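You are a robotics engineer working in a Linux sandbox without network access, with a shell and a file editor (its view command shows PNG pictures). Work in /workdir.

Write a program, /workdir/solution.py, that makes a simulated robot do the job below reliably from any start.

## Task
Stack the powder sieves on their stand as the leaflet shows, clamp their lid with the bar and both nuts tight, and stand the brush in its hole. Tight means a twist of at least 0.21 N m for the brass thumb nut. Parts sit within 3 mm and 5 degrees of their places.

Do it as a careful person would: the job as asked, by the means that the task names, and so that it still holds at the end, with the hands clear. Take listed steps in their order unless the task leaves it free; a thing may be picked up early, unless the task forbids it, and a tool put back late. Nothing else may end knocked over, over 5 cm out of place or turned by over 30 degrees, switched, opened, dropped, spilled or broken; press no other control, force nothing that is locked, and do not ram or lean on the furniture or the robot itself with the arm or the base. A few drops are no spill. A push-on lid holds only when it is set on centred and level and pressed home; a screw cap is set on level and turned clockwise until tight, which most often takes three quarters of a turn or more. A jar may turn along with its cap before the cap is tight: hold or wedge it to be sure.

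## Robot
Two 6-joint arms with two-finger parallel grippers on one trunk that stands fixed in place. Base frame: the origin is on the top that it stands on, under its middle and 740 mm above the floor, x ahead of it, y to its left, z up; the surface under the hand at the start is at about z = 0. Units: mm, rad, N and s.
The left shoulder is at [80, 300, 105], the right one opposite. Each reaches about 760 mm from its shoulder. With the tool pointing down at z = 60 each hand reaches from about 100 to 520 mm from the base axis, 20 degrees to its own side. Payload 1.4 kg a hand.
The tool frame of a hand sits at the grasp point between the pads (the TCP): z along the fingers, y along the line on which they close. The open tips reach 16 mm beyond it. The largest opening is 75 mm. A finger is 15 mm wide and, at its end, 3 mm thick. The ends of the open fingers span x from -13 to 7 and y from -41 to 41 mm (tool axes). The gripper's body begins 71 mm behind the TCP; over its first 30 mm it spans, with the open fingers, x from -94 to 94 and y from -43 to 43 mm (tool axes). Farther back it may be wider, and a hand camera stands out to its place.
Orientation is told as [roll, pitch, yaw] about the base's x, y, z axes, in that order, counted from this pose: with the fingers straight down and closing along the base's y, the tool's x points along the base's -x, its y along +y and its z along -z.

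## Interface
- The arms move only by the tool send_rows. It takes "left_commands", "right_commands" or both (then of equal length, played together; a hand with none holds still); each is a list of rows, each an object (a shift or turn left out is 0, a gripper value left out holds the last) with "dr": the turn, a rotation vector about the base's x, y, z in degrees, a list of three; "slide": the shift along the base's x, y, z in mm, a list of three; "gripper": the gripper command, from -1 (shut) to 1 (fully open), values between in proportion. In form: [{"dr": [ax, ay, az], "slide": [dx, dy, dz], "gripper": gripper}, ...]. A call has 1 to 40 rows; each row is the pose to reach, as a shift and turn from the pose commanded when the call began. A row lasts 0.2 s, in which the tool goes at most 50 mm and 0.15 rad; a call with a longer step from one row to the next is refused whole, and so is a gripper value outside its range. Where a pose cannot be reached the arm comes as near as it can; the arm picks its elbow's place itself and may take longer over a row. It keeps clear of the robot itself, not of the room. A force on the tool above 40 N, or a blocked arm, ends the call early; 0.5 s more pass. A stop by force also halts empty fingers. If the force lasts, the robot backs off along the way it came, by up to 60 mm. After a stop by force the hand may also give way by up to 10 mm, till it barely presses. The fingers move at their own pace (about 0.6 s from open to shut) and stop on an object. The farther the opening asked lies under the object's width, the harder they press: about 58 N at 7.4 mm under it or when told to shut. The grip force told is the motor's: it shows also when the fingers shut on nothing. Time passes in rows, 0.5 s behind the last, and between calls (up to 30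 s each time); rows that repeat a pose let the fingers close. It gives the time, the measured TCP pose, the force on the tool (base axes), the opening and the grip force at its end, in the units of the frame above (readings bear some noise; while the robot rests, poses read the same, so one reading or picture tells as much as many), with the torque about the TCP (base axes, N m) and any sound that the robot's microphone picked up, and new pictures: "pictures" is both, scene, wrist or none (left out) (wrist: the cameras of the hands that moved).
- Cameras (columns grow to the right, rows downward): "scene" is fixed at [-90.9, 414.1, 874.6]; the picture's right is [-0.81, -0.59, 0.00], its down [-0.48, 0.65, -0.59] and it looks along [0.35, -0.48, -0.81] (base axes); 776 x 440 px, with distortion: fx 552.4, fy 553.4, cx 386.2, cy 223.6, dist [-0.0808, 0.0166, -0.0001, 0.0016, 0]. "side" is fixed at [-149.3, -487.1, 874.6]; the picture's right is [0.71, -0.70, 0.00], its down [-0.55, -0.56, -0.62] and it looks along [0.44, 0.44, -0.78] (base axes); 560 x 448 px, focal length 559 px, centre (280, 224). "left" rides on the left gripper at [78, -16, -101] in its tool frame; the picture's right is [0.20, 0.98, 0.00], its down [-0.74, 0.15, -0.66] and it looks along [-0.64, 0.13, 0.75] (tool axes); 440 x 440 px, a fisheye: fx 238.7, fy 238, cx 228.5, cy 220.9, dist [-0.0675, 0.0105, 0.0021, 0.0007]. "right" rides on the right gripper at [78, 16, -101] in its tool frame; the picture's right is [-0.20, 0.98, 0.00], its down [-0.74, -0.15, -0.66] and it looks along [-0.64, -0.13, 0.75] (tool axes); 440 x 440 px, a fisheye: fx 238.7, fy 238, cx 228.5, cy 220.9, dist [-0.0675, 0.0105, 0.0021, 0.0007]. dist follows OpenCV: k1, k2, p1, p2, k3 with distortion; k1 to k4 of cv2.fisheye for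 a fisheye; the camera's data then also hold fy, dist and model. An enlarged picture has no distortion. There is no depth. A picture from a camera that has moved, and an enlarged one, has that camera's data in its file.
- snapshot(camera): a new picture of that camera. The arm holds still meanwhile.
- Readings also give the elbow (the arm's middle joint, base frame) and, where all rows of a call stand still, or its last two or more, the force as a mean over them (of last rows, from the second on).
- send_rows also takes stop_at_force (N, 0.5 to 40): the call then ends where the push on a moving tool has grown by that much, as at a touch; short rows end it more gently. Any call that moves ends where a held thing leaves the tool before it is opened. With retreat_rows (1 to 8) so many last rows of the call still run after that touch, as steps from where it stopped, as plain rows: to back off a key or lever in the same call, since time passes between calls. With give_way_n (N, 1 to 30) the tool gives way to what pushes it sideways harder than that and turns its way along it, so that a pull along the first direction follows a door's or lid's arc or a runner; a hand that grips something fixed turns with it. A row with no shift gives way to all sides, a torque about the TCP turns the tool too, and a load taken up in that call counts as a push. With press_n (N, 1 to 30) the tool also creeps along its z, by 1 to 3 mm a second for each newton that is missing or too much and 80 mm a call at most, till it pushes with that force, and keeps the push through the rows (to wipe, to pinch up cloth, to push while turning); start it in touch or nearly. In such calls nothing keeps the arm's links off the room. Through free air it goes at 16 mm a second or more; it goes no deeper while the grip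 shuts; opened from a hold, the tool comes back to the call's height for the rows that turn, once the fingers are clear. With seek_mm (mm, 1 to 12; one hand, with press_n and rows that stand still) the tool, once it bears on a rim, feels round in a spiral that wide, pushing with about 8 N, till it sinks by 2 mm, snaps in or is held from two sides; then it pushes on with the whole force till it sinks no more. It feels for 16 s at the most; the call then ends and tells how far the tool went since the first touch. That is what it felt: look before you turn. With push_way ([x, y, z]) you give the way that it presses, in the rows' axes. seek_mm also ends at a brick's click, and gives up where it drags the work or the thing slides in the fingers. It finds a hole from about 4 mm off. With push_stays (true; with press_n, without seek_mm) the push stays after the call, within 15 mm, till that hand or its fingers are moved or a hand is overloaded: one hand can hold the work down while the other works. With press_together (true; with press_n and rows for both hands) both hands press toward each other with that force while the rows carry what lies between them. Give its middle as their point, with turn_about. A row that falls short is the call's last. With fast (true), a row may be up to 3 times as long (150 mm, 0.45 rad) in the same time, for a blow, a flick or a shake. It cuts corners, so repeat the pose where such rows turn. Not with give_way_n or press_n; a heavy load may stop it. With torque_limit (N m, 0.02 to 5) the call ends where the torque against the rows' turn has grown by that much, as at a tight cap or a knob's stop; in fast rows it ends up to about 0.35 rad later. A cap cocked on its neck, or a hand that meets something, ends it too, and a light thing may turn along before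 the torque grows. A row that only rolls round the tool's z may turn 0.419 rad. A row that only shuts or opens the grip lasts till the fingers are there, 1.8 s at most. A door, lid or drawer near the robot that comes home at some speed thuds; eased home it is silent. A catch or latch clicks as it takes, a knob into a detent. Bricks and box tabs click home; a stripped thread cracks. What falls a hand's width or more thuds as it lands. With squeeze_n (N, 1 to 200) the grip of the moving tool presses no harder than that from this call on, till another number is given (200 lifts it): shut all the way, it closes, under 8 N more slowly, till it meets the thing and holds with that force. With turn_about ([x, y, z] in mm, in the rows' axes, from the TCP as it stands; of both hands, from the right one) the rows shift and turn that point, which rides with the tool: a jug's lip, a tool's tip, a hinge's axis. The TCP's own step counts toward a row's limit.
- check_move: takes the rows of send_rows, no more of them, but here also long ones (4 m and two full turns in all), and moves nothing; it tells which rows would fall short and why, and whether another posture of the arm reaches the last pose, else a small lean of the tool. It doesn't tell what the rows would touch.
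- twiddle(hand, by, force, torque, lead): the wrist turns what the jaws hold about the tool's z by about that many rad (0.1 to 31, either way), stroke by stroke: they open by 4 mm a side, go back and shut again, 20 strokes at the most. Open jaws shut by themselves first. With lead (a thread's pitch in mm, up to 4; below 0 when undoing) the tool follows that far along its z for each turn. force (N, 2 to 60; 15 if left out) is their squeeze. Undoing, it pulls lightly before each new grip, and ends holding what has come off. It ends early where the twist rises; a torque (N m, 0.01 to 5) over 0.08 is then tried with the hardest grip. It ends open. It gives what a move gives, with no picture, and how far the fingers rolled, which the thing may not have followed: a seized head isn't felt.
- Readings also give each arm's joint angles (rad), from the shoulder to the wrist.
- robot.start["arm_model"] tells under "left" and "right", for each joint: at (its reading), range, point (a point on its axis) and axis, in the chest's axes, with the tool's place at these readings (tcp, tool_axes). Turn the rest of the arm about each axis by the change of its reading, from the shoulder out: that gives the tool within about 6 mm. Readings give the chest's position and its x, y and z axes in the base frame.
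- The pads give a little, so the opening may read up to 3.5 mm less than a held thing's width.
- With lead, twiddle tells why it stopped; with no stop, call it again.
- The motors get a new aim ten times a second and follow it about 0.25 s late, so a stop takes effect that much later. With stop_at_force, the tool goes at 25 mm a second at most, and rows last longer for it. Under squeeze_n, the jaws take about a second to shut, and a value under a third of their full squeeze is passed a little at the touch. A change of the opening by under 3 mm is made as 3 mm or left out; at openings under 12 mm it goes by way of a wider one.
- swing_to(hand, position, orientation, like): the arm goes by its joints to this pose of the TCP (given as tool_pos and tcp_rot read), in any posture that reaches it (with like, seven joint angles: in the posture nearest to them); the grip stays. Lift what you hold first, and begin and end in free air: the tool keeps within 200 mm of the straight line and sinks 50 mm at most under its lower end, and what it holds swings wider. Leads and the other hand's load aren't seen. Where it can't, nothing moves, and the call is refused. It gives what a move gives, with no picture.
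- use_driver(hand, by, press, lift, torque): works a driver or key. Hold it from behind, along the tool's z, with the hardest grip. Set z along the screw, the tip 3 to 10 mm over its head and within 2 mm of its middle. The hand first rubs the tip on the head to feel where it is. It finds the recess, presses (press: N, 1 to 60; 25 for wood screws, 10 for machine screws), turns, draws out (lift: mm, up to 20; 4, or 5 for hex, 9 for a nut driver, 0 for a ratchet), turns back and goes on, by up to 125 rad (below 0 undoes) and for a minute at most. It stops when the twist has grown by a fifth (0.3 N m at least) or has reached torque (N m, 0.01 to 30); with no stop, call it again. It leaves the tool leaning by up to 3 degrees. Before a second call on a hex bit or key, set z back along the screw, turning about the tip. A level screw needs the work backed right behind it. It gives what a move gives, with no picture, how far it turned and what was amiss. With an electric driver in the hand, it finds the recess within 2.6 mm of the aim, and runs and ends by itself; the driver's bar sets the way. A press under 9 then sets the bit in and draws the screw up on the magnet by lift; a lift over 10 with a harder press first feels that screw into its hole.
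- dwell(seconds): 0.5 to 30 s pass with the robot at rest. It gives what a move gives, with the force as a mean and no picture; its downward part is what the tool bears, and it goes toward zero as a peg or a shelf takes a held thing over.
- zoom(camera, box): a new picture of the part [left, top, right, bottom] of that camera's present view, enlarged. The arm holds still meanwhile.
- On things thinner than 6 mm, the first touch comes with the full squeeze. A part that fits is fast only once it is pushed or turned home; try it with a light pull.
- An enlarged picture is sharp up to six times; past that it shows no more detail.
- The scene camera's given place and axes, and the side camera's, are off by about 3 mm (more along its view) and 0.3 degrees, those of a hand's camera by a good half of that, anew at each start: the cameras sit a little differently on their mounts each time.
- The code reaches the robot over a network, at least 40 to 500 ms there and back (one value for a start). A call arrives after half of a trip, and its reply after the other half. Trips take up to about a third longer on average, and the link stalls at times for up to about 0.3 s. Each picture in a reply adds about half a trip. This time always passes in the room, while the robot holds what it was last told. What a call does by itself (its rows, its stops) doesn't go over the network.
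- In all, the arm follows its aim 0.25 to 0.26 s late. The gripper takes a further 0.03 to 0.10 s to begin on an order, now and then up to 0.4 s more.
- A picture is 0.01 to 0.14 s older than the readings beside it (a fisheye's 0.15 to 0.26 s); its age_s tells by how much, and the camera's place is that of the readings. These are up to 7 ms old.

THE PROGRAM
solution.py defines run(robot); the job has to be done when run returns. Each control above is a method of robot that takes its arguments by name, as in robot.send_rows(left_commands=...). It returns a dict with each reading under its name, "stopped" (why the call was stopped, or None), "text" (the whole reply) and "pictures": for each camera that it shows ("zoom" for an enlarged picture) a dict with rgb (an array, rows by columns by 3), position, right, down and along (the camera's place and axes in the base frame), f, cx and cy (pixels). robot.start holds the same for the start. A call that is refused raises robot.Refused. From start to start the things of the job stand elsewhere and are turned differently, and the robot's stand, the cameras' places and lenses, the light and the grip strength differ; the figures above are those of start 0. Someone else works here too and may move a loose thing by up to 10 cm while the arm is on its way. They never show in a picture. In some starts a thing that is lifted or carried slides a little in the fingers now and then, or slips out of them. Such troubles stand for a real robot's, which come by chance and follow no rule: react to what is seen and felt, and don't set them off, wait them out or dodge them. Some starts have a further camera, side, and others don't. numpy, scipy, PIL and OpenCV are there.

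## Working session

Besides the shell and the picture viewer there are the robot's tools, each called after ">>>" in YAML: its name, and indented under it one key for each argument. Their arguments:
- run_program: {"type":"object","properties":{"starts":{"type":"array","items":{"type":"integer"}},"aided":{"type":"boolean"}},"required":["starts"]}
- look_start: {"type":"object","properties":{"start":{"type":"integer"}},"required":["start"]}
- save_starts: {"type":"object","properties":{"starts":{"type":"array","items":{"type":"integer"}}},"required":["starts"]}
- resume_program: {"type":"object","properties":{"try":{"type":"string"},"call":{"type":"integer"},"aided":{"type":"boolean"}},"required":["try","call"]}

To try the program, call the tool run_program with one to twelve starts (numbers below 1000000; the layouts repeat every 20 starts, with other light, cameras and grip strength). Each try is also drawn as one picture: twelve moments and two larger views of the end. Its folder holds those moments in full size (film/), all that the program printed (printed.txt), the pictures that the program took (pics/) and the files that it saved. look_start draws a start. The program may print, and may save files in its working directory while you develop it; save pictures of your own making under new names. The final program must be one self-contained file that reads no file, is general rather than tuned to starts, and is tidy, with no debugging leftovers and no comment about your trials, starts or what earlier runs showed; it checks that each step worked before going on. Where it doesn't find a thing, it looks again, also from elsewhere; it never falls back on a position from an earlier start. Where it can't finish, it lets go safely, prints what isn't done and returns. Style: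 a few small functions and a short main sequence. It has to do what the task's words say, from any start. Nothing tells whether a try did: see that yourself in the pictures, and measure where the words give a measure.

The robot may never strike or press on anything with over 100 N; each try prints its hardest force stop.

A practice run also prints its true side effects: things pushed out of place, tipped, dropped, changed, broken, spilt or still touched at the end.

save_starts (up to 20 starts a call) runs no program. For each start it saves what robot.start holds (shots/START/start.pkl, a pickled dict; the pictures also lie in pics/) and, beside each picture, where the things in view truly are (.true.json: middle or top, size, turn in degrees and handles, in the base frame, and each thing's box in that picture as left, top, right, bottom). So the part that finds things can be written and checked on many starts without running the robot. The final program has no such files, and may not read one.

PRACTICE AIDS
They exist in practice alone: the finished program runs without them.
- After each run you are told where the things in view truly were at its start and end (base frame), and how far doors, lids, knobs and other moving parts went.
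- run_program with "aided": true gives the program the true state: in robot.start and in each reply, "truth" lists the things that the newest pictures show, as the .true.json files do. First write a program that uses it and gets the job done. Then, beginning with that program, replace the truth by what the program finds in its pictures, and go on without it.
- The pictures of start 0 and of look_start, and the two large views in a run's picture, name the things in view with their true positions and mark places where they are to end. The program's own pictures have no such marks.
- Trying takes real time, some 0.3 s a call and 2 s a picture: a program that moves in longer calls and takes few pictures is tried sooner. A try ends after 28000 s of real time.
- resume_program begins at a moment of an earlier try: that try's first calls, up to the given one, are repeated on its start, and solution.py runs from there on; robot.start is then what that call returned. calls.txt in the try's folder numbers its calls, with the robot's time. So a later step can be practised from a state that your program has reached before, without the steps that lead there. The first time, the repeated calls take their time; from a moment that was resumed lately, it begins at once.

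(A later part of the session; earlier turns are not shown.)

>>> run_program:
  starts: [20,21,26,31,32,34,37,39,22,27,30,25]
  aided: true

```text
start 20: the program ran to its end; ended at 2156 s after 1301 calls; force stops 0; side effects: none; picture: runs/035_start20/film.png
truly, at the start (base frame, mm): steel sieve pan middle [130.0, -150.0, 22.0], turned -162.0 degrees; white powder sieve middle [229.0, 100.0, 25.0], turned 172.0 degrees; blue powder sieve middle [278.0, -379.0, 25.0], turned 90.0 degrees; yellow powder sieve middle [287.0, 192.0, 25.0], turned -170.0 degrees; green powder sieve middle [339.0, -176.0, 25.0], turned -152.0 degrees; red powder sieve middle [100.0, 101.0, 13.0], turned -30.0 degrees; black powder sieve middle [374.0, -82.0, 25.0], turned -14.0 degrees; sieve lid middle [194.0, -250.0, 25.0], turned -158.0 degrees; clamp bar middle [370.0, 120.0, 28.0], turned -90.0 degrees; sieve brush middle [370.0, -358.0, 61.0], turned -90.0 degrees; brass thumb nut middle [311.0, 68.0, 20.0], turned -143.0 degrees; brass thumb nut middle [439.0, -150.0, 20.0], turned -116.0 degrees; cream work board middle [300.0, -90.0, 17.0], turned -90.0 degrees; sieve stand middle [230.0, -90.0, 117.0], turned -90.0 degrees; leaflet middle [575.0, -21.0, 133.0], turned -91.0 degrees; folded grey t-shirt middle [347.0, 683.0, 31.0], turned 1.0 degrees
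truly, at the end (base frame, mm): steel sieve pan middle [230.0, -75.0, 47.0], turned -30.0 degrees; white powder sieve middle [231.0, -75.0, 67.0], turned 145.0 degrees; blue powder sieve middle [230.0, -74.0, 87.0], turned 31.0 degrees; yellow powder sieve middle [230.0, -74.0, 107.0], turned 115.0 degrees; green powder sieve middle [230.0, -73.0, 127.0], turned 161.0 degrees; red powder sieve middle [231.0, -73.0, 147.0], turned -16.0 degrees; black powder sieve middle [231.0, -72.0, 167.0], turned 123.0 degrees; sieve lid middle [231.0, -72.0, 187.0], turned 142.0 degrees; clamp bar middle [231.0, -75.0, 204.0], turned -91.0 degrees; sieve brush middle [207.0, -162.0, 67.0], turned -60.0 degrees; brass thumb nut middle [230.0, -19.0, 216.0], turned -95.0 degrees; brass thumb nut middle [229.0, -129.0, 216.0], turned 176.0 degrees; sieve stand middle [230.0, -89.0, 117.0], turned -91.0 degrees; folded grey t-shirt middle [347.0, 683.0, 31.0], turned 1.0 degrees; cream work board middle [300.0, -90.0, 17.0], turned -90.0 degrees; divider middle [265.0, -700.0, 34.0], turned 0.0 degrees

start 21: the program ran to its end; ended at 2802 s after 2121 calls; force stops 0; side effects: none; picture: runs/035_start21/film.png
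truly, at the start (base frame, mm): steel sieve pan middle [164.0, -121.0, 16.0], turned -26.0 degrees; white powder sieve middle [243.0, 194.0, 25.0], turned -38.0 degrees; blue powder sieve middle [340.0, -350.0, 25.0], turned -90.0 degrees; yellow powder sieve middle [325.0, 144.0, 25.0], turned -177.0 degrees; green powder sieve middle [355.0, -247.0, 25.0], turned 95.0 degrees; red powder sieve middle [151.0, 83.0, 13.0], turned 30.0 degrees; black powder sieve middle [388.0, -40.0, 25.0], turned 0.0 degrees; sieve lid middle [155.0, -215.0, 13.0], turned -130.0 degrees; clamp bar middle [420.0, 120.0, 28.0], turned -90.0 degrees; sieve brush middle [420.0, -358.0, 61.0], turned -90.0 degrees; brass thumb nut middle [412.0, -140.0, 20.0], turned -149.0 degrees; brass thumb nut middle [420.0, -295.0, 20.0], turned -90.0 degrees; cream work board middle [350.0, -90.0, 17.0], turned -90.0 degrees; sieve stand middle [280.0, -90.0, 117.0], turned -90.0 degrees; leaflet middle [622.0, -90.0, 133.0], turned -90.0 degrees; folded grey t-shirt middle [397.0, 683.0, 31.0], turned 1.0 degrees
truly, at the end (base frame, mm): steel sieve pan middle [280.0, -74.0, 47.0], turned -27.0 degrees; white powder sieve middle [280.0, -75.0, 67.0], turned 52.0 degrees; blue powder sieve middle [280.0, -75.0, 87.0], turned -134.0 degrees; yellow powder sieve middle [280.0, -75.0, 107.0], turned -131.0 degrees; green powder sieve middle [279.0, -75.0, 127.0], turned 170.0 degrees; red powder sieve middle [280.0, -74.0, 147.0], turned -1.0 degrees; black powder sieve middle [280.0, -74.0, 167.0], turned -60.0 degrees; sieve lid middle [280.0, -74.0, 187.0], turned -160.0 degrees; clamp bar middle [281.0, -75.0, 205.0], turned -90.0 degrees; sieve brush middle [420.0, -358.0, 61.0], turned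 -90.0 degrees; brass thumb nut middle [280.0, -20.0, 211.0], turned -105.0 degrees; brass thumb nut middle [420.0, -295.0, 20.0], turned -90.0 degrees; sieve stand middle [280.0, -90.0, 117.0], turned -90.0 degrees; cream work board middle [350.0, -90.0, 17.0], turned -90.0 degrees; leaflet middle [622.0, -90.0, 133.0], turned -90.0 degrees; divider middle [315.0, -700.0, 34.0], turned 0.0 degrees
left nut: stopped in row 6 (right hand): the held thing left the tool; the commanded pose is now the measured one
left nut: a part is not where it was expected
left nut: not found: left nut
left nut: not found: left nut
left nut: not found: left nut
left nut: not found: left nut
left nut: not found: left nut
left nut: not found: left nut
left nut: not found: left nut
left nut: not found: left nut
CRASH le "solution.py", line 1318, in command
    if G['clock']>G.get('limit',2800): raise SystemError('watchdog')
                                       ^^^^^^^^^^^^^^^^^^^^^^^^^^^^^
SystemError: watchdog

start 26: the program ran to its end; ended at 2030 s after 1313 calls; force stops 0; side effects: none; picture: runs/035_start26/film.png
truly, at the start (base frame, mm): steel sieve pan middle [120.0, -136.0, 19.0], turned 88.0 degrees; white powder sieve middle [121.0, 108.0, 19.0], turned -101.0 degrees; blue powder sieve middle [377.0, -216.0, 21.0], turned -9.0 degrees; yellow powder sieve middle [299.0, 422.0, 25.0], turned -135.0 degrees; green powder sieve middle [412.0, 126.0, 25.0], turned 125.0 degrees; red powder sieve middle [160.0, 383.0, 25.0], turned 47.0 degrees; black powder sieve middle [284.0, 259.0, 25.0], turned -69.0 degrees; sieve lid middle [151.0, -33.0, 25.0], turned -20.0 degrees; clamp bar middle [370.0, 320.0, 28.0], turned -90.0 degrees; sieve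 brush middle [370.0, -158.0, 61.0], turned -90.0 degrees; brass thumb nut middle [342.0, 80.0, 20.0], turned 92.0 degrees; brass thumb nut middle [382.0, 13.0, 20.0], turned -172.0 degrees; cream work board middle [300.0, 110.0, 17.0], turned -90.0 degrees; leaflet middle [572.0, 110.0, 133.0], turned -90.0 degrees; divider middle [265.0, -500.0, 34.0], turned 0.0 degrees; sieve stand middle [230.0, 110.0, 117.0], turned -90.0 degrees
truly, at the end (base frame, mm): steel sieve pan middle [229.0, 126.0, 47.0], turned -81.0 degrees; white powder sieve middle [229.0, 125.0, 67.0], turned -103.0 degrees; blue powder sieve middle [228.0, 126.0, 87.0], turned -58.0 degrees; yellow powder sieve middle [228.0, 126.0, 107.0], turned -49.0 degrees; green powder sieve middle [227.0, 126.0, 127.0], turned 140.0 degrees; red powder sieve middle [227.0, 126.0, 147.0], turned 74.0 degrees; black powder sieve middle [227.0, 126.0, 167.0], turned -102.0 degrees; sieve lid middle [227.0, 126.0, 187.0], turned 8.0 degrees; clamp bar middle [228.0, 125.0, 204.0], turned 88.0 degrees; sieve brush middle [207.0, 37.0, 67.0], turned -123.0 degrees; brass thumb nut middle [230.0, 181.0, 215.0], turned 20.0 degrees; brass thumb nut middle [226.0, 71.0, 216.0], turned -70.0 degrees; divider middle [265.0, -500.0, 34.0], turned 0.0 degrees; slotted block middle [265.0, -500.0, 10.0], turned 0.0 degrees; sieve stand middle [228.0, 111.0, 117.0], turned -92.0 degrees; cream work board middle [300.0, 110.0, 17.0], turned -90.0 degrees
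green: a part is not where it was expected

start 31: the program ran to its end; ended at 1695 s after 1375 calls; force stops 0; side effects: none; picture: runs/035_start31/film.png
truly, at the start (base frame, mm): steel sieve pan middle [170.0, -67.0, 19.0], turned 50.0 degrees; white powder sieve middle [165.0, 59.0, 16.0], turned -148.0 degrees; blue powder sieve middle [495.0, -417.0, 21.0], turned 124.0 degrees; yellow powder sieve middle [316.0, 214.0, 25.0], turned 159.0 degrees; green powder sieve middle [375.0, -302.0, 25.0], turned 96.0 degrees; red powder sieve middle [210.0, 191.0, 25.0], turned -18.0 degrees; black powder sieve middle [361.0, 59.0, 25.0], turned -16.0 degrees; sieve lid middle [163.0, -284.0, 16.0], turned 91.0 degrees; clamp bar middle [420.0, 120.0, 28.0], turned -90.0 degrees; sieve brush middle [420.0, -358.0, 61.0], turned -90.0 degrees; brass thumb nut middle [471.0, -12.0, 20.0], turned -26.0 degrees; brass thumb nut middle [423.0, -175.0, 20.0], turned -134.0 degrees; cream work board middle [350.0, -90.0, 17.0], turned -90.0 degrees; sieve stand middle [280.0, -90.0, 117.0], turned -90.0 degrees; leaflet middle [630.0, -78.0, 133.0], turned -90.0 degrees; folded grey t-shirt middle [397.0, 683.0, 31.0], turned 1.0 degrees
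truly, at the end (base frame, mm): steel sieve pan middle [280.0, -74.0, 47.0], turned -160.0 degrees; white powder sieve middle [279.0, -74.0, 67.0], turned 31.0 degrees; blue powder sieve middle [279.0, -74.0, 87.0], turned 166.0 degrees; yellow powder sieve middle [279.0, -74.0, 107.0], turned -143.0 degrees; green powder sieve middle [279.0, -74.0, 127.0], turned 61.0 degrees; red powder sieve middle [280.0, -74.0, 147.0], turned -5.0 degrees; black powder sieve middle [280.0, -75.0, 167.0], turned -1.0 degrees; sieve lid middle [281.0, -75.0, 187.0], turned -45.0 degrees; clamp bar middle [280.0, -75.0, 204.0], turned -91.0 degrees; sieve brush middle [256.0, -161.0, 67.0], turned -92.0 degrees; brass thumb nut middle [280.0, -19.0, 216.0], turned -64.0 degrees; brass thumb nut middle [278.0, -129.0, 216.0], turned -63.0 degrees; sieve stand middle [279.0, -89.0, 117.0], turned -91.0 degrees; cream work board middle [350.0, -90.0, 17.0], turned -90.0 degrees; divider middle [315.0, -700.0, 34.0], turned 0.0 degrees; folded grey t-shirt middle [397.0, 683.0, 31.0], turned 1.0 degrees

start 32: the program ran to its end; ended at 2344 s after 1403 calls; force stops 0; side effects: none; picture: runs/035_start32/film.png
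truly, at the start (base frame, mm): steel sieve pan middle [159.0, -170.0, 13.0], turned 7.0 degrees; white powder sieve middle [280.0, 324.0, 25.0], turned 44.0 degrees; blue powder sieve middle [474.0, -122.0, 25.0], turned -180.0 degrees; yellow powder sieve middle [356.0, 432.0, 23.0], turned 18.0 degrees; green powder sieve middle [359.0, -63.0, 25.0], turned -90.0 degrees; red powder sieve middle [161.0, 304.0, 13.0], turned -173.0 degrees; black powder sieve middle [379.0, 81.0, 25.0], turned -40.0 degrees; sieve lid middle [301.0, -150.0, 25.0], turned 130.0 degrees; clamp bar middle [420.0, 320.0, 28.0], turned -90.0 degrees; sieve brush middle [420.0, -158.0, 61.0], turned -90.0 degrees; brass thumb nut middle [458.0, 19.0, 20.0], turned 127.0 degrees; brass thumb nut middle [437.0, -55.0, 20.0], turned 172.0 degrees; cream work board middle [350.0, 110.0, 17.0], turned -90.0 degrees; sieve stand middle [280.0, 110.0, 117.0], turned -90.0 degrees; divider middle [315.0, -500.0, 34.0], turned 0.0 degrees; slotted block middle [315.0, -500.0, 10.0], turned 0.0 degrees
truly, at the end (base frame, mm): steel sieve pan middle [278.0, 126.0, 47.0], turned 126.0 degrees; white powder sieve middle [278.0, 126.0, 67.0], turned 148.0 degrees; blue powder sieve middle [279.0, 126.0, 87.0], turned -119.0 degrees; yellow powder sieve middle [279.0, 126.0, 107.0], turned -26.0 degrees; green powder sieve middle [279.0, 125.0, 127.0], turned -13.0 degrees; red powder sieve middle [278.0, 125.0, 147.0], turned -90.0 degrees; black powder sieve middle [278.0, 125.0, 167.0], turned -161.0 degrees; sieve lid middle [278.0, 124.0, 187.0], turned 158.0 degrees; clamp bar middle [278.0, 125.0, 204.0], turned 89.0 degrees; sieve brush middle [254.0, 38.0, 67.0], turned -76.0 degrees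; brass thumb nut middle [280.0, 181.0, 215.0], turned 23.0 degrees; brass thumb nut middle [277.0, 71.0, 216.0], turned -163.0 degrees; divider middle [315.0, -500.0, 34.0], turned 0.0 degrees; slotted block middle [315.0, -500.0, 10.0], turned 0.0 degrees; sieve stand middle [278.0, 111.0, 117.0], turned -91.0 degrees; cream work board middle [350.0, 110.0, 17.0], turned -90.0 degrees
green: a part is not where it was expected
red: stopped in row 8 (left hand): the held thing left the tool; the commanded pose is now the measured one

start 34: the program ran to its end; ended at 2054 s after 1296 calls; force stops 0; side effects: none; picture: runs/035_start34/film.png
truly, at the start (base frame, mm): steel sieve pan middle [173.0, -408.0, 20.0], turned -166.0 degrees; white powder sieve middle [171.0, -53.0, 19.0], turned 92.0 degrees; blue powder sieve middle [340.0, -350.0, 25.0], turned -90.0 degrees; yellow powder sieve middle [339.0, 232.0, 23.0], turned -180.0 degrees; green powder sieve middle [340.0, -260.0, 25.0], turned -90.0 degrees; red powder sieve middle [223.0, 206.0, 25.0], turned -84.0 degrees; black powder sieve middle [402.0, -88.0, 25.0], turned 151.0 degrees; sieve lid middle [262.0, -423.0, 20.0], turned 165.0 degrees; clamp bar middle [420.0, 120.0, 28.0], turned -90.0 degrees; sieve brush middle [420.0, -358.0, 61.0], turned -90.0 degrees; brass thumb nut middle [471.0, -243.0, 20.0], turned 146.0 degrees; brass thumb nut middle [362.0, -182.0, 20.0], turned -118.0 degrees; cream work board middle [350.0, -90.0, 17.0], turned -90.0 degrees; sieve stand middle [280.0, -90.0, 117.0], turned -90.0 degrees; leaflet middle [622.0, -90.0, 133.0], turned -90.0 degrees; folded grey t-shirt middle [397.0, 683.0, 31.0], turned 1.0 degrees
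truly, at the end (base frame, mm): steel sieve pan middle [277.0, -72.0, 47.0], turned -34.0 degrees; white powder sieve middle [277.0, -72.0, 67.0], turned 77.0 degrees; blue powder sieve middle [277.0, -72.0, 87.0], turned 177.0 degrees; yellow powder sieve middle [278.0, -72.0, 107.0], turned 132.0 degrees; green powder sieve middle [277.0, -72.0, 127.0], turned -4.0 degrees; red powder sieve middle [277.0, -72.0, 147.0], turned -150.0 degrees; black powder sieve middle [276.0, -72.0, 167.0], turned 132.0 degrees; sieve lid middle [276.0, -72.0, 187.0], turned -173.0 degrees; clamp bar middle [276.0, -72.0, 204.0], turned -94.0 degrees; sieve brush middle [249.0, -160.0, 67.0], turned -108.0 degrees; brass thumb nut middle [280.0, -18.0, 216.0], turned 146.0 degrees; brass thumb nut middle [273.0, -127.0, 216.0], turned -122.0 degrees; sieve stand middle [276.0, -87.0, 117.0], turned -94.0 degrees; cream work board middle [350.0, -90.0, 17.0], turned -90.0 degrees; divider middle [315.0, -700.0, 34.0], turned 0.0 degrees; folded grey t-shirt middle [397.0, 683.0, 31.0], turned 1.0 degrees
lid: stopped in row 9 (right hand): the held thing left the tool; the commanded pose is now the measured one

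start 37: the program ran to its end; ended at 1600 s after 1246 calls; force stops 0; side effects: none; picture: runs/035_start37/film.png
truly, at the start (base frame, mm): steel sieve pan middle [176.0, 78.0, 21.0], turned -86.0 degrees; white powder sieve middle [155.0, 240.0, 13.0], turned -144.0 degrees; blue powder sieve middle [340.0, -250.0, 25.0], turned -90.0 degrees; yellow powder sieve middle [345.0, 295.0, 25.0], turned 30.0 degrees; green powder sieve middle [437.0, -82.0, 25.0], turned -53.0 degrees; red powder sieve middle [248.0, 242.0, 25.0], turned -111.0 degrees; black powder sieve middle [358.0, 198.0, 25.0], turned -179.0 degrees; sieve lid middle [155.0, -124.0, 13.0], turned -131.0 degrees; clamp bar middle [420.0, 220.0, 28.0], turned -90.0 degrees; sieve brush middle [420.0, -258.0, 61.0], turned -90.0 degrees; brass thumb nut middle [490.0, 179.0, 20.0], turned -172.0 degrees; brass thumb nut middle [391.0, 21.0, 20.0], turned -67.0 degrees; cream work board middle [350.0, 10.0, 17.0], turned -90.0 degrees; sieve stand middle [280.0, 10.0, 117.0], turned -90.0 degrees; divider middle [315.0, -600.0, 34.0], turned 0.0 degrees; slotted block middle [315.0, -600.0, 10.0], turned 0.0 degrees
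truly, at the end (base frame, mm): steel sieve pan middle [280.0, 26.0, 47.0], turned 109.0 degrees; white powder sieve middle [280.0, 26.0, 67.0], turned 140.0 degrees; blue powder sieve middle [280.0, 26.0, 87.0], turned -151.0 degrees; yellow powder sieve middle [280.0, 26.0, 107.0], turned -18.0 degrees; green powder sieve middle [280.0, 26.0, 127.0], turned -114.0 degrees; red powder sieve middle [280.0, 26.0, 147.0], turned -128.0 degrees; black powder sieve middle [281.0, 26.0, 167.0], turned 60.0 degrees; sieve lid middle [281.0, 26.0, 187.0], turned -117.0 degrees; clamp bar middle [280.0, 25.0, 204.0], turned -91.0 degrees; sieve brush middle [256.0, -62.0, 67.0], turned -77.0 degrees; brass thumb nut middle [280.0, 81.0, 216.0], turned 56.0 degrees; brass thumb nut middle [278.0, -29.0, 216.0], turned -123.0 degrees; divider middle [315.0, -600.0, 34.0], turned 0.0 degrees; slotted block middle [315.0, -600.0, 10.0], turned 0.0 degrees; sieve stand middle [279.0, 11.0, 117.0], turned -91.0 degrees

start 39: the program ran to its end; ended at 2044 s after 1241 calls; force stops 0; side effects: none; picture: runs/035_start39/film.png
truly, at the start (base frame, mm): steel sieve pan middle [161.0, -111.0, 13.0], turned -71.0 degrees; white powder sieve middle [209.0, 161.0, 25.0], turned -47.0 degrees; blue powder sieve middle [352.0, -265.0, 25.0], turned 88.0 degrees; yellow powder sieve middle [504.0, 270.0, 25.0], turned 162.0 degrees; green powder sieve middle [384.0, 18.0, 25.0], turned -32.0 degrees; red powder sieve middle [181.0, 272.0, 22.0], turned -162.0 degrees; black powder sieve middle [347.0, 234.0, 25.0], turned -10.0 degrees; sieve lid middle [239.0, -280.0, 25.0], turned 28.0 degrees; clamp bar middle [420.0, 220.0, 28.0], turned -90.0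 degrees; sieve brush middle [420.0, -258.0, 61.0], turned -90.0 degrees; brass thumb nut middle [473.0, 139.0, 20.0], turned -89.0 degrees; brass thumb nut middle [416.0, -62.0, 20.0], turned -85.0 degrees; cream work board middle [350.0, 10.0, 17.0], turned -90.0 degrees; sieve stand middle [280.0, 10.0, 117.0], turned -90.0 degrees; divider middle [315.0, -600.0, 34.0], turned 0.0 degrees; slotted block middle [315.0, -600.0, 10.0], turned 0.0 degrees
truly, at the end (base frame, mm): steel sieve pan middle [277.0, 26.0, 47.0], turned 151.0 degrees; white powder sieve middle [277.0, 26.0, 67.0], turned -94.0 degrees; blue powder sieve middle [277.0, 27.0, 87.0], turned -21.0 degrees; yellow powder sieve middle [277.0, 26.0, 107.0], turned -125.0 degrees; green powder sieve middle [277.0, 27.0, 127.0], turned 39.0 degrees; red powder sieve middle [276.0, 27.0, 147.0], turned -147.0 degrees; black powder sieve middle [276.0, 26.0, 167.0], turned -29.0 degrees; sieve lid middle [276.0, 26.0, 187.0], turned 10.0 degrees; clamp bar middle [277.0, 26.0, 204.0], turned -93.0 degrees; sieve brush middle [250.0, -60.0, 67.0], turned -92.0 degrees; brass thumb nut middle [279.0, 81.0, 216.0], turned -109.0 degrees; brass thumb nut middle [274.0, -29.0, 216.0], turned -139.0 degrees; divider middle [315.0, -600.0, 34.0], turned 0.0 degrees; slotted block middle [315.0, -600.0, 10.0], turned 0.0 degrees; sieve stand middle [276.0, 11.0, 117.0], turned -93.0 degrees

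start 22: the program ran to its end; ended at 1667 s after 1292 calls; force stops 0; side effects: none; picture: runs/035_start22/film.png
truly, at the start (base frame, mm): steel sieve pan middle [208.0, -171.0, 25.0], turned 29.0 degrees; white powder sieve middle [155.0, 148.0, 13.0], turned 101.0 degrees; blue powder sieve middle [335.0, -288.0, 25.0], turned -66.0 degrees; yellow powder sieve middle [361.0, 337.0, 21.0], turned -82.0 degrees; green powder sieve middle [340.0, -160.0, 25.0], turned -90.0 degrees; red powder sieve middle [230.0, 269.0, 25.0], turned 81.0 degrees; black powder sieve middle [441.0, 20.0, 25.0], turned 86.0 degrees; sieve lid middle [181.0, -320.0, 20.0], turned -70.0 degrees; clamp bar middle [420.0, 220.0, 28.0], turned -90.0 degrees; sieve brush middle [420.0, -258.0, 61.0], turned -90.0 degrees; brass thumb nut middle [402.0, -124.0, 20.0], turned 89.0 degrees; brass thumb nut middle [493.0, -53.0, 20.0], turned -63.0 degrees; cream work board middle [350.0, 10.0, 17.0], turned -90.0 degrees; sieve stand middle [280.0, 10.0, 117.0], turned -90.0 degrees; divider middle [315.0, -600.0, 34.0], turned 0.0 degrees; slotted block middle [315.0, -600.0, 10.0], turned 0.0 degrees
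truly, at the end (base frame, mm): steel sieve pan middle [280.0, 25.0, 47.0], turned -60.0 degrees; white powder sieve middle [280.0, 25.0, 67.0], turned 148.0 degrees; blue powder sieve middle [280.0, 25.0, 87.0], turned -122.0 degrees; yellow powder sieve middle [280.0, 25.0, 107.0], turned -127.0 degrees; green powder sieve middle [279.0, 25.0, 127.0], turned -166.0 degrees; red powder sieve middle [279.0, 25.0, 147.0], turned 125.0 degrees; black powder sieve middle [279.0, 25.0, 167.0], turned 55.0 degrees; sieve lid middle [279.0, 25.0, 187.0], turned -148.0 degrees; clamp bar middle [279.0, 24.0, 204.0], turned -91.0 degrees; sieve brush middle [256.0, -62.0, 67.0], turned -106.0 degrees; brass thumb nut middle [279.0, -30.0, 216.0], turned 86.0 degrees; brass thumb nut middle [280.0, 80.0, 216.0], turned -64.0 degrees; divider middle [315.0, -600.0, 34.0], turned 0.0 degrees; slotted block middle [315.0, -600.0, 10.0], turned 0.0 degrees; sieve stand middle [279.0, 10.0, 117.0], turned -91.0 degrees

start 27: the program ran to its end; ended at 2805 s after 2015 calls; force stops 0; side effects: none; picture: runs/035_start27/film.png
truly, at the start (base frame, mm): steel sieve pan middle [294.0, -338.0, 25.0], turned 0.0 degrees; white powder sieve middle [154.0, 149.0, 13.0], turned -31.0 degrees; blue powder sieve middle [440.0, -421.0, 20.0], turned 112.0 degrees; yellow powder sieve middle [336.0, 210.0, 25.0], turned 139.0 degrees; green powder sieve middle [340.0, -260.0, 25.0], turned -90.0 degrees; red powder sieve middle [244.0, 109.0, 25.0], turned 15.0 degrees; black powder sieve middle [426.0, -7.0, 25.0], turned -33.0 degrees; sieve lid middle [163.0, -299.0, 16.0], turned -50.0 degrees; clamp bar middle [420.0, 120.0, 28.0], turned -90.0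 degrees; sieve brush middle [420.0, -358.0, 61.0], turned -90.0 degrees; brass thumb nut middle [468.0, -119.0, 20.0], turned -83.0 degrees; brass thumb nut middle [362.0, -178.0, 20.0], turned -109.0 degrees; cream work board middle [350.0, -90.0, 17.0], turned -90.0 degrees; sieve stand middle [280.0, -90.0, 117.0], turned -90.0 degrees; leaflet middle [634.0, -93.0, 133.0], turned -90.0 degrees; folded grey t-shirt middle [397.0, 683.0, 31.0], turned 1.0 degrees
truly, at the end (base frame, mm): steel sieve pan middle [280.0, -75.0, 47.0], turned 15.0 degrees; white powder sieve middle [280.0, -74.0, 67.0], turned 29.0 degrees; blue powder sieve middle [280.0, -74.0, 87.0], turned 141.0 degrees; yellow powder sieve middle [280.0, -74.0, 107.0], turned 169.0 degrees; green powder sieve middle [280.0, -75.0, 127.0], turned -75.0 degrees; red powder sieve middle [280.0, -75.0, 147.0], turned -30.0 degrees; black powder sieve middle [280.0, -74.0, 167.0], turned 12.0 degrees; sieve lid middle [280.0, -75.0, 187.0], turned 101.0 degrees; clamp bar middle [280.0, -75.0, 204.0], turned -90.0 degrees; sieve brush middle [420.0, -358.0, 61.0], turned -90.0 degrees; brass thumb nut middle [280.0, -20.0, 223.0], turned -46.0 degrees; brass thumb nut middle [371.0, -178.0, 25.0], turned -172.0 degrees; sieve stand middle [280.0, -90.0, 117.0], turned -90.0 degrees; cream work board middle [350.0, -90.0, 17.0], turned -90.0 degrees; leaflet middle [634.0, -93.0, 133.0], turned -90.0 degrees
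white: a part is not where it was expected
bar: stopped in row 6 (left hand): the held thing left the tool; the commanded pose is now the measured one
right nut: stopped in row 8 (right hand): the held thing left the tool; the commanded pose is now the measured one
right nut: not found: right nut
right nut: not found: right nut
right nut: not found: right nut
right nut: not found: right nut
right nut: not found: right nut
right nut: not found: right nut
right nut: not found: right nut
CRASH le "solution.py", line 1318, in command
    if G['clock']>G.get('limit',2800): raise SystemError('watchdog')
                                       ^^^^^^^^^^^^^^^^^^^^^^^^^^^^^
SystemError: watchdog

start 30: the program ran to its end; ended at 1870 s after 1453 calls; force stops 0; side effects: none; picture: runs/035_start30/film.png
truly, at the start (base frame, mm): steel sieve pan middle [175.0, -140.0, 20.0], turned 175.0 degrees; white powder sieve middle [283.0, 191.0, 25.0], turned -117.0 degrees; blue powder sieve middle [335.0, -313.0, 22.0], turned -126.0 degrees; yellow powder sieve middle [343.0, 341.0, 20.0], turned -49.0 degrees; green powder sieve middle [412.0, -31.0, 25.0], turned 69.0 degrees; red powder sieve middle [163.0, 96.0, 16.0], turned 141.0 degrees; black powder sieve middle [383.0, 59.0, 25.0], turned 115.0 degrees; sieve lid middle [273.0, -174.0, 25.0], turned -103.0 degrees; clamp bar middle [420.0, 220.0, 28.0], turned -90.0 degrees; sieve brush middle [420.0, -258.0, 61.0], turned -90.0 degrees; brass thumb nut middle [492.0, -167.0, 20.0], turned 158.0 degrees; brass thumb nut middle [374.0, -156.0, 20.0], turned 123.0 degrees; cream work board middle [350.0, 10.0, 17.0], turned -90.0 degrees; sieve stand middle [280.0, 10.0, 117.0], turned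 -90.0 degrees; divider middle [315.0, -600.0, 34.0], turned 0.0 degrees; slotted block middle [315.0, -600.0, 10.0], turned 0.0 degrees
truly, at the end (base frame, mm): steel sieve pan middle [284.0, 27.0, 47.0], turned 22.0 degrees; white powder sieve middle [283.0, 27.0, 67.0], turned -95.0 degrees; blue powder sieve middle [284.0, 27.0, 87.0], turned -5.0 degrees; yellow powder sieve middle [284.0, 26.0, 107.0], turned 18.0 degrees; green powder sieve middle [284.0, 27.0, 127.0], turned 36.0 degrees; red powder sieve middle [283.0, 26.0, 147.0], turned -117.0 degrees; black powder sieve middle [283.0, 26.0, 167.0], turned 140.0 degrees; sieve lid middle [283.0, 26.0, 187.0], turned -62.0 degrees; clamp bar middle [283.0, 27.0, 204.0], turned -94.0 degrees; sieve brush middle [256.0, -60.0, 67.0], turned -80.0 degrees; brass thumb nut middle [287.0, 82.0, 216.0], turned -19.0 degrees; brass thumb nut middle [280.0, -28.0, 216.0], turned 56.0 degrees; divider middle [315.0, -600.0, 34.0], turned 0.0 degrees; slotted block middle [315.0, -600.0, 10.0], turned 0.0 degrees; sieve stand middle [282.0, 12.0, 117.0], turned -94.0 degrees
green: it does not line up
left nut: there is no room for the hand

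start 25: the program ran to its end; ended at 2165 s after 1411 calls; force stops 0; side effects: none; picture: runs/035_start25/film.png
truly, at the start (base frame, mm): steel sieve pan middle [157.0, -216.0, 13.0], turned 166.0 degrees; white powder sieve middle [284.0, 269.0, 25.0], turned -169.0 degrees; blue powder sieve middle [362.0, -215.0, 25.0], turned 106.0 degrees; yellow powder sieve middle [328.0, 354.0, 25.0], turned -25.0 degrees; green powder sieve middle [340.0, -110.0, 25.0], turned -90.0 degrees; red powder sieve middle [162.0, 304.0, 13.0], turned -97.0 degrees; black powder sieve middle [449.0, 74.0, 25.0], turned -158.0 degrees; sieve lid middle [230.0, -111.0, 25.0], turned -29.0 degrees; clamp bar middle [420.0, 270.0, 28.0], turned -90.0 degrees; sieve brush middle [420.0, -208.0, 61.0], turned -90.0 degrees; brass thumb nut middle [392.0, -36.0, 20.0], turned 117.0 degrees; brass thumb nut middle [470.0, -60.0, 20.0], turned 153.0 degrees; cream work board middle [350.0, 60.0, 17.0], turned -90.0 degrees; sieve stand middle [280.0, 60.0, 117.0], turned -90.0 degrees; divider middle [315.0, -550.0, 34.0], turned 0.0 degrees; slotted block middle [315.0, -550.0, 10.0], turned 0.0 degrees
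truly, at the end (base frame, mm): steel sieve pan middle [278.0, 81.0, 47.0], turned -78.0 degrees; white powder sieve middle [278.0, 80.0, 67.0], turned -174.0 degrees; blue powder sieve middle [278.0, 81.0, 87.0], turned 13.0 degrees; yellow powder sieve middle [278.0, 81.0, 107.0], turned -43.0 degrees; green powder sieve middle [278.0, 82.0, 127.0], turned -78.0 degrees; red powder sieve middle [279.0, 82.0, 147.0], turned 96.0 degrees; black powder sieve middle [279.0, 82.0, 167.0], turned -146.0 degrees; sieve lid middle [279.0, 82.0, 187.0], turned -17.0 degrees; clamp bar middle [277.0, 80.0, 204.0], turned -93.0 degrees; sieve brush middle [251.0, -7.0, 67.0], turned -98.0 degrees; brass thumb nut middle [275.0, 26.0, 216.0], turned 10.0 degrees; brass thumb nut middle [280.0, 135.0, 216.0], turned 104.0 degrees; divider middle [315.0, -550.0, 34.0], turned 0.0 degrees; slotted block middle [315.0, -550.0, 10.0], turned 0.0 degrees; sieve stand middle [277.0, 66.0, 117.0], turned -93.0 degrees; cream work board middle [351.0, 61.0, 17.0], turned -90.0 degrees
pan: a part is not where it was expected
```

```bash
cd /workdir; grep -n "PRINT\|DONE\|SAVED" runs/035_start21/log.txt | head -50; echo; awk '/SAVED left_nut/,0' runs/035_start21/log.txt | cut -c1-220 | head -130
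```

```text
26:SAVED pan [t44 c28 cpu10 04:34]
84:DONE pan [t180 c149 cpu33 04:37]
85:SAVED white [t180 c149 cpu33 04:37]
114:DONE white [t266 c219 cpu43 04:39]
115:SAVED blue [t266 c219 cpu43 04:39]
144:DONE blue [t344 c283 cpu53 04:41]
145:SAVED yellow [t344 c283 cpu53 04:41]
179:DONE yellow [t435 c366 cpu61 04:43]
180:SAVED green [t435 c366 cpu61 04:43]
214:DONE green [t522 c442 cpu72 04:45]
215:SAVED red [t522 c442 cpu72 04:45]
254:DONE red [t618 c535 cpu83 04:47]
255:SAVED black [t618 c535 cpu83 04:47]
284:DONE black [t700 c609 cpu92 04:49]
285:SAVED lid [t700 c609 cpu92 04:49]
314:DONE lid [t792 c691 cpu106 04:51]
315:SAVED bar [t792 c691 cpu106 04:51]
344:DONE bar [t876 c770 cpu116 04:52]
345:SAVED left_nut [t876 c770 cpu116 04:52]
353:PRINT left nut: stopped in row 6 (right hand): the held thing left the tool; the commanded pose is now the measured one [t900 c791 cpu119 04:53]
389:PRINT left nut: a part is not where it was expected [t988 c872 cpu131 04:54]
454:PRINT left nut: not found: left nut [t1197 c1015 cpu163 04:57]
521:PRINT left nut: not found: left nut [t1409 c1161 cpu191 05:01]
587:PRINT left nut: not found: left nut [t1608 c1304 cpu211 05:04]
652:PRINT left nut: not found: left nut [t1802 c1446 cpu232 05:06]
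718:PRINT left nut: not found: left nut [t2003 c1589 cpu259 05:09]
788:PRINT left nut: not found: left nut [t2237 c1741 cpu289 05:13]
853:PRINT left nut: not found: left nut [t2473 c1887 cpu321 05:17]
918:PRINT left nut: not found: left nut [t2672 c2028 cpu350 05:19]
967:    _persist(room,step,name); log('DONE',name,now())

SAVED left_nut [t876 c770 cpu116 04:52]
 plan left nut [132.5 -64.8  12. ] t0 route ('right', (0, 0, 13), 35, 29, 2, 13, (59, 2, 21)) [t876 c771 cpu118 04:52]
   grip 45.9 0.0 F [-0.1  1.2 -0.5]
   see 226 r nut d [ -1.   -1.2  -0.9   0.   -0.3 -13.9] 0.83 at [132.2 -66.3  11. ] t0 TRUE nut [132. -65.  12.] t0 y-149
   see 227 r nut d [-0.4  0.4 -0.1  0.1 -0.1  0. ] 0.84 at [131.7 -66.   10.9] t0 TRUE nut [132. -65.  12.] t0 y-149
   grip 26.8 60.2 F [-0.6  1.1  0.3]
   see 228 r nut d [ -0.9   0.2  -0.7  -0.    0.2 -13.8] 0.81 at [131.6 -65.9  55.2] t0 TRUE nut [132. -65.  56.] t0 y-149
  NOTE right ['heard: thud', 'stopped in row 6 (right hand): the held thing left the tool; cp is now the measured one'] F [ 1.5  0.8 -1.5] gap 0.0 at [127.9 -28.7 218.2] [t900 c791 cpu119 04:53]
PRINT left nut: stopped in row 6 (right hand): the held thing left the tool; the commanded pose is now the measured one [t900 c791 cpu119 04:53]
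     command < command < follow < travel < put < install < persist
 view 229 left [166.2 101.6 194.7] [t910 c799 cpu120 04:53]
   see 230 l stand d [-0.5  0.5 -0.4 -0.1  0.3 -0.1] 0.75 at [-4.4  1.3 -1.9] t1 TRUE stand [ 0.   0.  11.5] t0 y-90
  stand [0. 0. 0. 0. 0. 0.] [t910 c800 cpu121 04:53]
 view 231 right [ 52.5   5.4 259.7] [t918 c805 cpu122 04:53]
   see 232 r nut d [ 0.2 -0.2  1.  -0.7  0.6  4.3] 0.71 at [200.7 -66.8   6.3] t0 TRUE nut [201. -67.  12.] t180 y-69
  lost []
 plan left nut [200.7 -66.8  11.7] t0 route ('right', (0, 0, 13), 35, 95, 2, 12, (59, 2, 21)) [t928 c813 cpu124 04:53]
   see 233 r nut d [ 0.8  0.7 -6.6 -0.3 -0.4  0.2] 0.56 at [200.  -66.1   5.1] t1 TRUE nut [201. -67.  12.] t180 y-69
   see 234 r nut d [-0.4  0.1  0.4 -0.   0.  -0.5] 0.51 at [200.  -66.5   5.5] t1 TRUE nut [201. -67.  12.] t180 y-69
   grip 25.0 59.8 F [-4.1 -0.2  1.9]
   see 235 r nut d [-2.8  0.1 -0.6  0.6 -0.2  6.4] 0.49 at [200.2 -68.8  48.5] t1 TRUE nut [201. -68.  54.] t179 y-63
  watch from [-157.6  184.9  102.8] [t963 c840 cpu127 04:54]
   see 236 r nut d [-0.1  0.1  0.   0.1  0.1  0.3] 0.48 at [  2.1  57.5 257.4] t1 TRUE nut [  0.  59. 262.] t180 y-104
   see 237 l stand d [ 1.2 -1.   0.2 -0.2  0.1  0. ] 0.80 at [ 1.1 -1.4  0.2] t0 TRUE stand [ 0.   0.  11.5] t0 y-90
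  learn left [-1.3  0.2  0.3] off [ 0.2  0.6 -0.2  0.5  1.9  1.3] [-3.3 -1.7 -1.3]
   see 238 r stand d [ 2.6  0.8 -0.4  0.7 -0.3  0.1] 0.75 at [ 3.1  2.2 -0.4] t1 TRUE stand [ 0.   0.  11.5] t0 y-90
  learn right [-1.7  1.  -0.2] off [-0.2  0.3 -0.2 -3.6  1.   3.4] [-18.8   0.3   0.1]
   see 239 r nut d [-0.  -0.   0.  -0.1 -0.  -0.2] 0.49 at [ -0.1  55.1 232.8] t0 TRUE nut [  0.  56. 237.] t180 y-105
   see 240 r stand d [-0.8 -0.4  1.4  0.1  0.1 -0.4] 0.73 at [-1.  -0.1  1.4] t0 TRUE stand [ 0.   0.  11.5] t0 y-90
   see 241 l stand d [ 0.4  0.   0.6 -0.  -0.1  0. ] 0.80 at [ 0.5 -0.1  0.6] t0 TRUE stand [ 0.   0.  11.5] t0 y-90
   see 242 l nut d [ 0.1  0.4 -0.   0.4 -0.2  0.6] 0.53 at [ -0.1  56.  231.2] t0 TRUE nut [  0.  56. 237.] t180 y-105
  fused [  0.2  55.7 231.1  -0.2  -0.1  60.2] TRUE nut [  0.  56. 237.] t180 y-105 F [1.8 2.8 2.9]
   see 243 r nut d [ 0.   0.   0.1  0.  -0.   0.3] 0.49 at [ -0.5  54.9 225.8] t0 TRUE nut [ -1.  55. 231.] t180 y-105
   see 244 r stand d [ 0.4 -0.3  0.4 -0.  -0.1 -0.1] 0.75 at [ 0.6 -0.4  0.4] t0 TRUE stand [ 0.   0.  11.5] t0 y-90
   see 245 l stand d [0.  0.2 0.6 0.1 0.1 0.1] 0.81 at [-0.1  0.4  0.6] t0 TRUE stand [ 0.   0.  11.5] t0 y-90
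   see 246 l nut d [ 0.3  0.9 -0.  -0.1 -0.  -0.3] 0.58 at [ -1.5  55.9 225.4] t0 TRUE nut [ -1.  55. 231.] t180 y-105
  fused [ -0.7  55.2 225.1   0.2   0.3  60.6] TRUE nut [ -1.  55. 231.] t180 y-105 F [ 0.8 -0.2 -1. ]
   see 247 r nut d [-0.1  0.   0.3 -0.   0.  -0.1] 0.48 at [  0.2  54.7 213.8] t0 TRUE nut [  1.  55. 220.] t180 y-105
   see 248 r stand d [-0.8  0.5 -0.2 -0.   0.1  0.1] 0.76 at [-0.9  0.5 -0.2] t0 TRUE stand [ 0.   0.  11.5] t0 y-90
   see 249 l stand d [ 0.2  0.2  0.3  0.  -0.   0. ] 0.82 at [0.2 0.2 0.3] t0 TRUE stand [ 0.   0.  11.5] t0 y-90
   see 250 l nut d [ 0.3  1.  -0.3  0.3 -0.2  0.1] 0.62 at [  0.3  55.  213.7] t0 TRUE nut [  1.  55. 220.] t180 y-105
  fused [  1.1  54.3 213.6  -0.1   0.1  59.7] TRUE nut [  1.  55. 220.] t180 y-105 F [2.4 4.3 1.1]
  let go [t988 c871 cpu131 04:54]
   see 251 l nut d [ 0.2 -1.9  0.3  4.2  2.2  2.1] 0.19 at [  1.8  54.3 215.3] t5 TRUE nut [  0.  55. 203.] t175 y-105
PRINT left nut: a part is not where it was expected [t988 c872 cpu131 04:54]
     see < put < install < persist
 view 252 left [ 68.3  95.3 179.4] [t1003 c882 cpu133 04:55]
   see 253 l stand d [ 0.1  1.   0.5 -0.  -0.1 -0. ] 0.70 at [-1.4  0.5 -1.3] t1 TRUE stand [ 0.   0.  11.5] t0 y-90
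  stand [0. 0. 0. 0. 0. 0.] [t1003 c883 cpu134 04:55]
 view 254 left [ 94.5 166.5 240.9] [t1008 c887 cpu135 04:55]
  lost ['left nut']
 view 255 left [-69.6 105.9 248.3] [t1012 c891 cpu136 04:55]
  lost ['left nut']
 view 256 right [   5.4 -199.1  240.4] [t1019 c896 cpu137 04:55]
  lost ['left nut']
 view 257 left [  9.2 279.7 195.9] [t1029 c901 cpu137 04:55]
  lost ['left nut']
 view 258 right [  20.2 -229.6  212.9] [t1032 c905 cpu138 04:55]
  lost ['left nut']
 view 259 left [ 46.9 370.5 229.8] [t1043 c910 cpu139 04:55]
  lost ['left nut']
 view 260 right [-42.3  47.4 248.2] [t1048 c914 cpu141 04:55]
  lost ['left nut']
 view 261 right [   4.4 -296.7  297.2] [t1054 c918 cpu142 04:55]
  lost ['left nut']
 view 262 left [ 15.5 506.  284.1] [t1057 c922 cpu143 04:55]
  lost ['left nut']
 view 263 left [-58.1 195.5 251.7] [t1062 c926 cpu143 04:55]
  lost ['left nut']
 view 264 right [  -5.4 -356.3  293.9] [t1065 c930 cpu144 04:55]
  lost ['left nut']
 view 265 right [   8.8 -200.4  182.8] [t1069 c934 cpu145 04:56]
  lost ['left nut']
 view 266 left [ 12.8 480.2 144.3] [t1077 c939 cpu146 04:56]
  lost ['left nut']
 view 267 left [  2.3 152.8 183.6] [t1087 c944 cpu147 04:56]
  lost ['left nut']
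 view 268 right [  33.6 -291.3  218.9] [t1090 c948 cpu148 04:56]
  lost ['left nut']
 view 269 left [ 15.6 337.1 197.3] [t1100 c953 cpu150 04:56]
  lost ['left nut']
 view 270 right [   4.1 -324.1  231.4] [t1105 c957 cpu150 04:56]
  lost ['left nut']
 view 271 right [-34.1 -12.1 242.6] [t1110 c961 cpu152 04:56]
  lost ['left nut']
 view 272 left [ -7.9 334.5 185.2] [t1120 c966 cpu152 04:56]
  lost ['left nut']
 view 273 right [   0.6 -353.5  178.1] [t1129 c971 cpu154 04:56]
  lost ['left nut']
 view 274 left [ 14.9 132.7 193.5] [t1133 c975 cpu154 04:56]
  lost ['left nut']
 view 275 left [ 31.1 461.3 253.1] [t1138 c979 cpu155 04:57]
  lost ['left nut']
 view 276 right [  39.2 -306.3  193.8] [t1146 c984 cpu156 04:57]
  lost ['left nut']
 view 277 left [ 40.8 185.4 229.4] [t1151 c988 cpu157 04:57]
  lost ['left nut']
 view 278 left [ 68.9 481.9 234.8] [t1155 c992 cpu158 04:57]
  lost ['left nut']
 view 279 right [ -37.  -347.9  203.2] [t1160 c996 cpu158 04:57]
  lost ['left nut']
 view 280 left [ 37.   95.4 222.2] [t1166 c1000 cpu159 04:57]
  lost ['left nut']
 view 281 right [  51.  -259.7  172.2] [t1178 c1005 cpu160 04:57]
  lost ['left nut']
 view 282 left [ 32.8 464.  212.5] [t1186 c1010 cpu161 04:57]
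  lost ['left nut']
 view 283 right [-12.7  28.4 244.7] [t1197 c1015 cpu163 04:57]
  lost ['left nut']
PRINT left nut: not found: left nut [t1197 c1015 cpu163 04:57]
     find < install < persist
 view 284 left [-57.6  80.5 254.1] [t1212 c1025 cpu164 04:58]
   see 285 l stand d [ 0.6  0.1  0.5  0.2  0.2 -0.2] 0.74 at [-3.5 -0.9 -0.7] t0 TRUE stand [ 0.   0.  11.5] t0 y-90
  stand [0. 0. 0. 0. 0. 0.] [t1212 c1026 cpu165 04:58]
 view 286 left [ 31.5  89.6 261.9] [t1217 c1030 cpu166 04:58]
   see 287 l nut d [-3.5  0.8 -2.6  2.2 -0.2 -4.1] 0.20 at [56.  -8.9 10.8] t3 TRUE nut [  0.  55. 203.] t175 y-105
  lost ['left nut']
 view 288 left [ -5.3 140.  198. ] [t1221 c1035 cpu167 04:58]
  lost ['left nut']
 view 289 left [ 30.9 245.7 238.7] [t1224 c1039 cpu168 04:58]
  lost ['left nut']
 view 290 right [  42.8 -283.7  243.5] [t1229 c1043 cpu169 04:58]
  lost ['left nut']
 view 291 left [-19.9 214.  249.5] [t1240 c1048 cpu169 04:58]
  lost ['left nut']
 view 292 left [ -3.9 482.1 256. ] [t1244 c1052 cpu170 04:58]
  lost ['left nut']
 view 293 right [ -20.6 -307.   213.7] [t1252 c1057 cpu170 04:58]
  lost ['left nut']
 view 294 right [-51.2  51.8 228.7] [t1260 c1062 cpu172 04:58]
```

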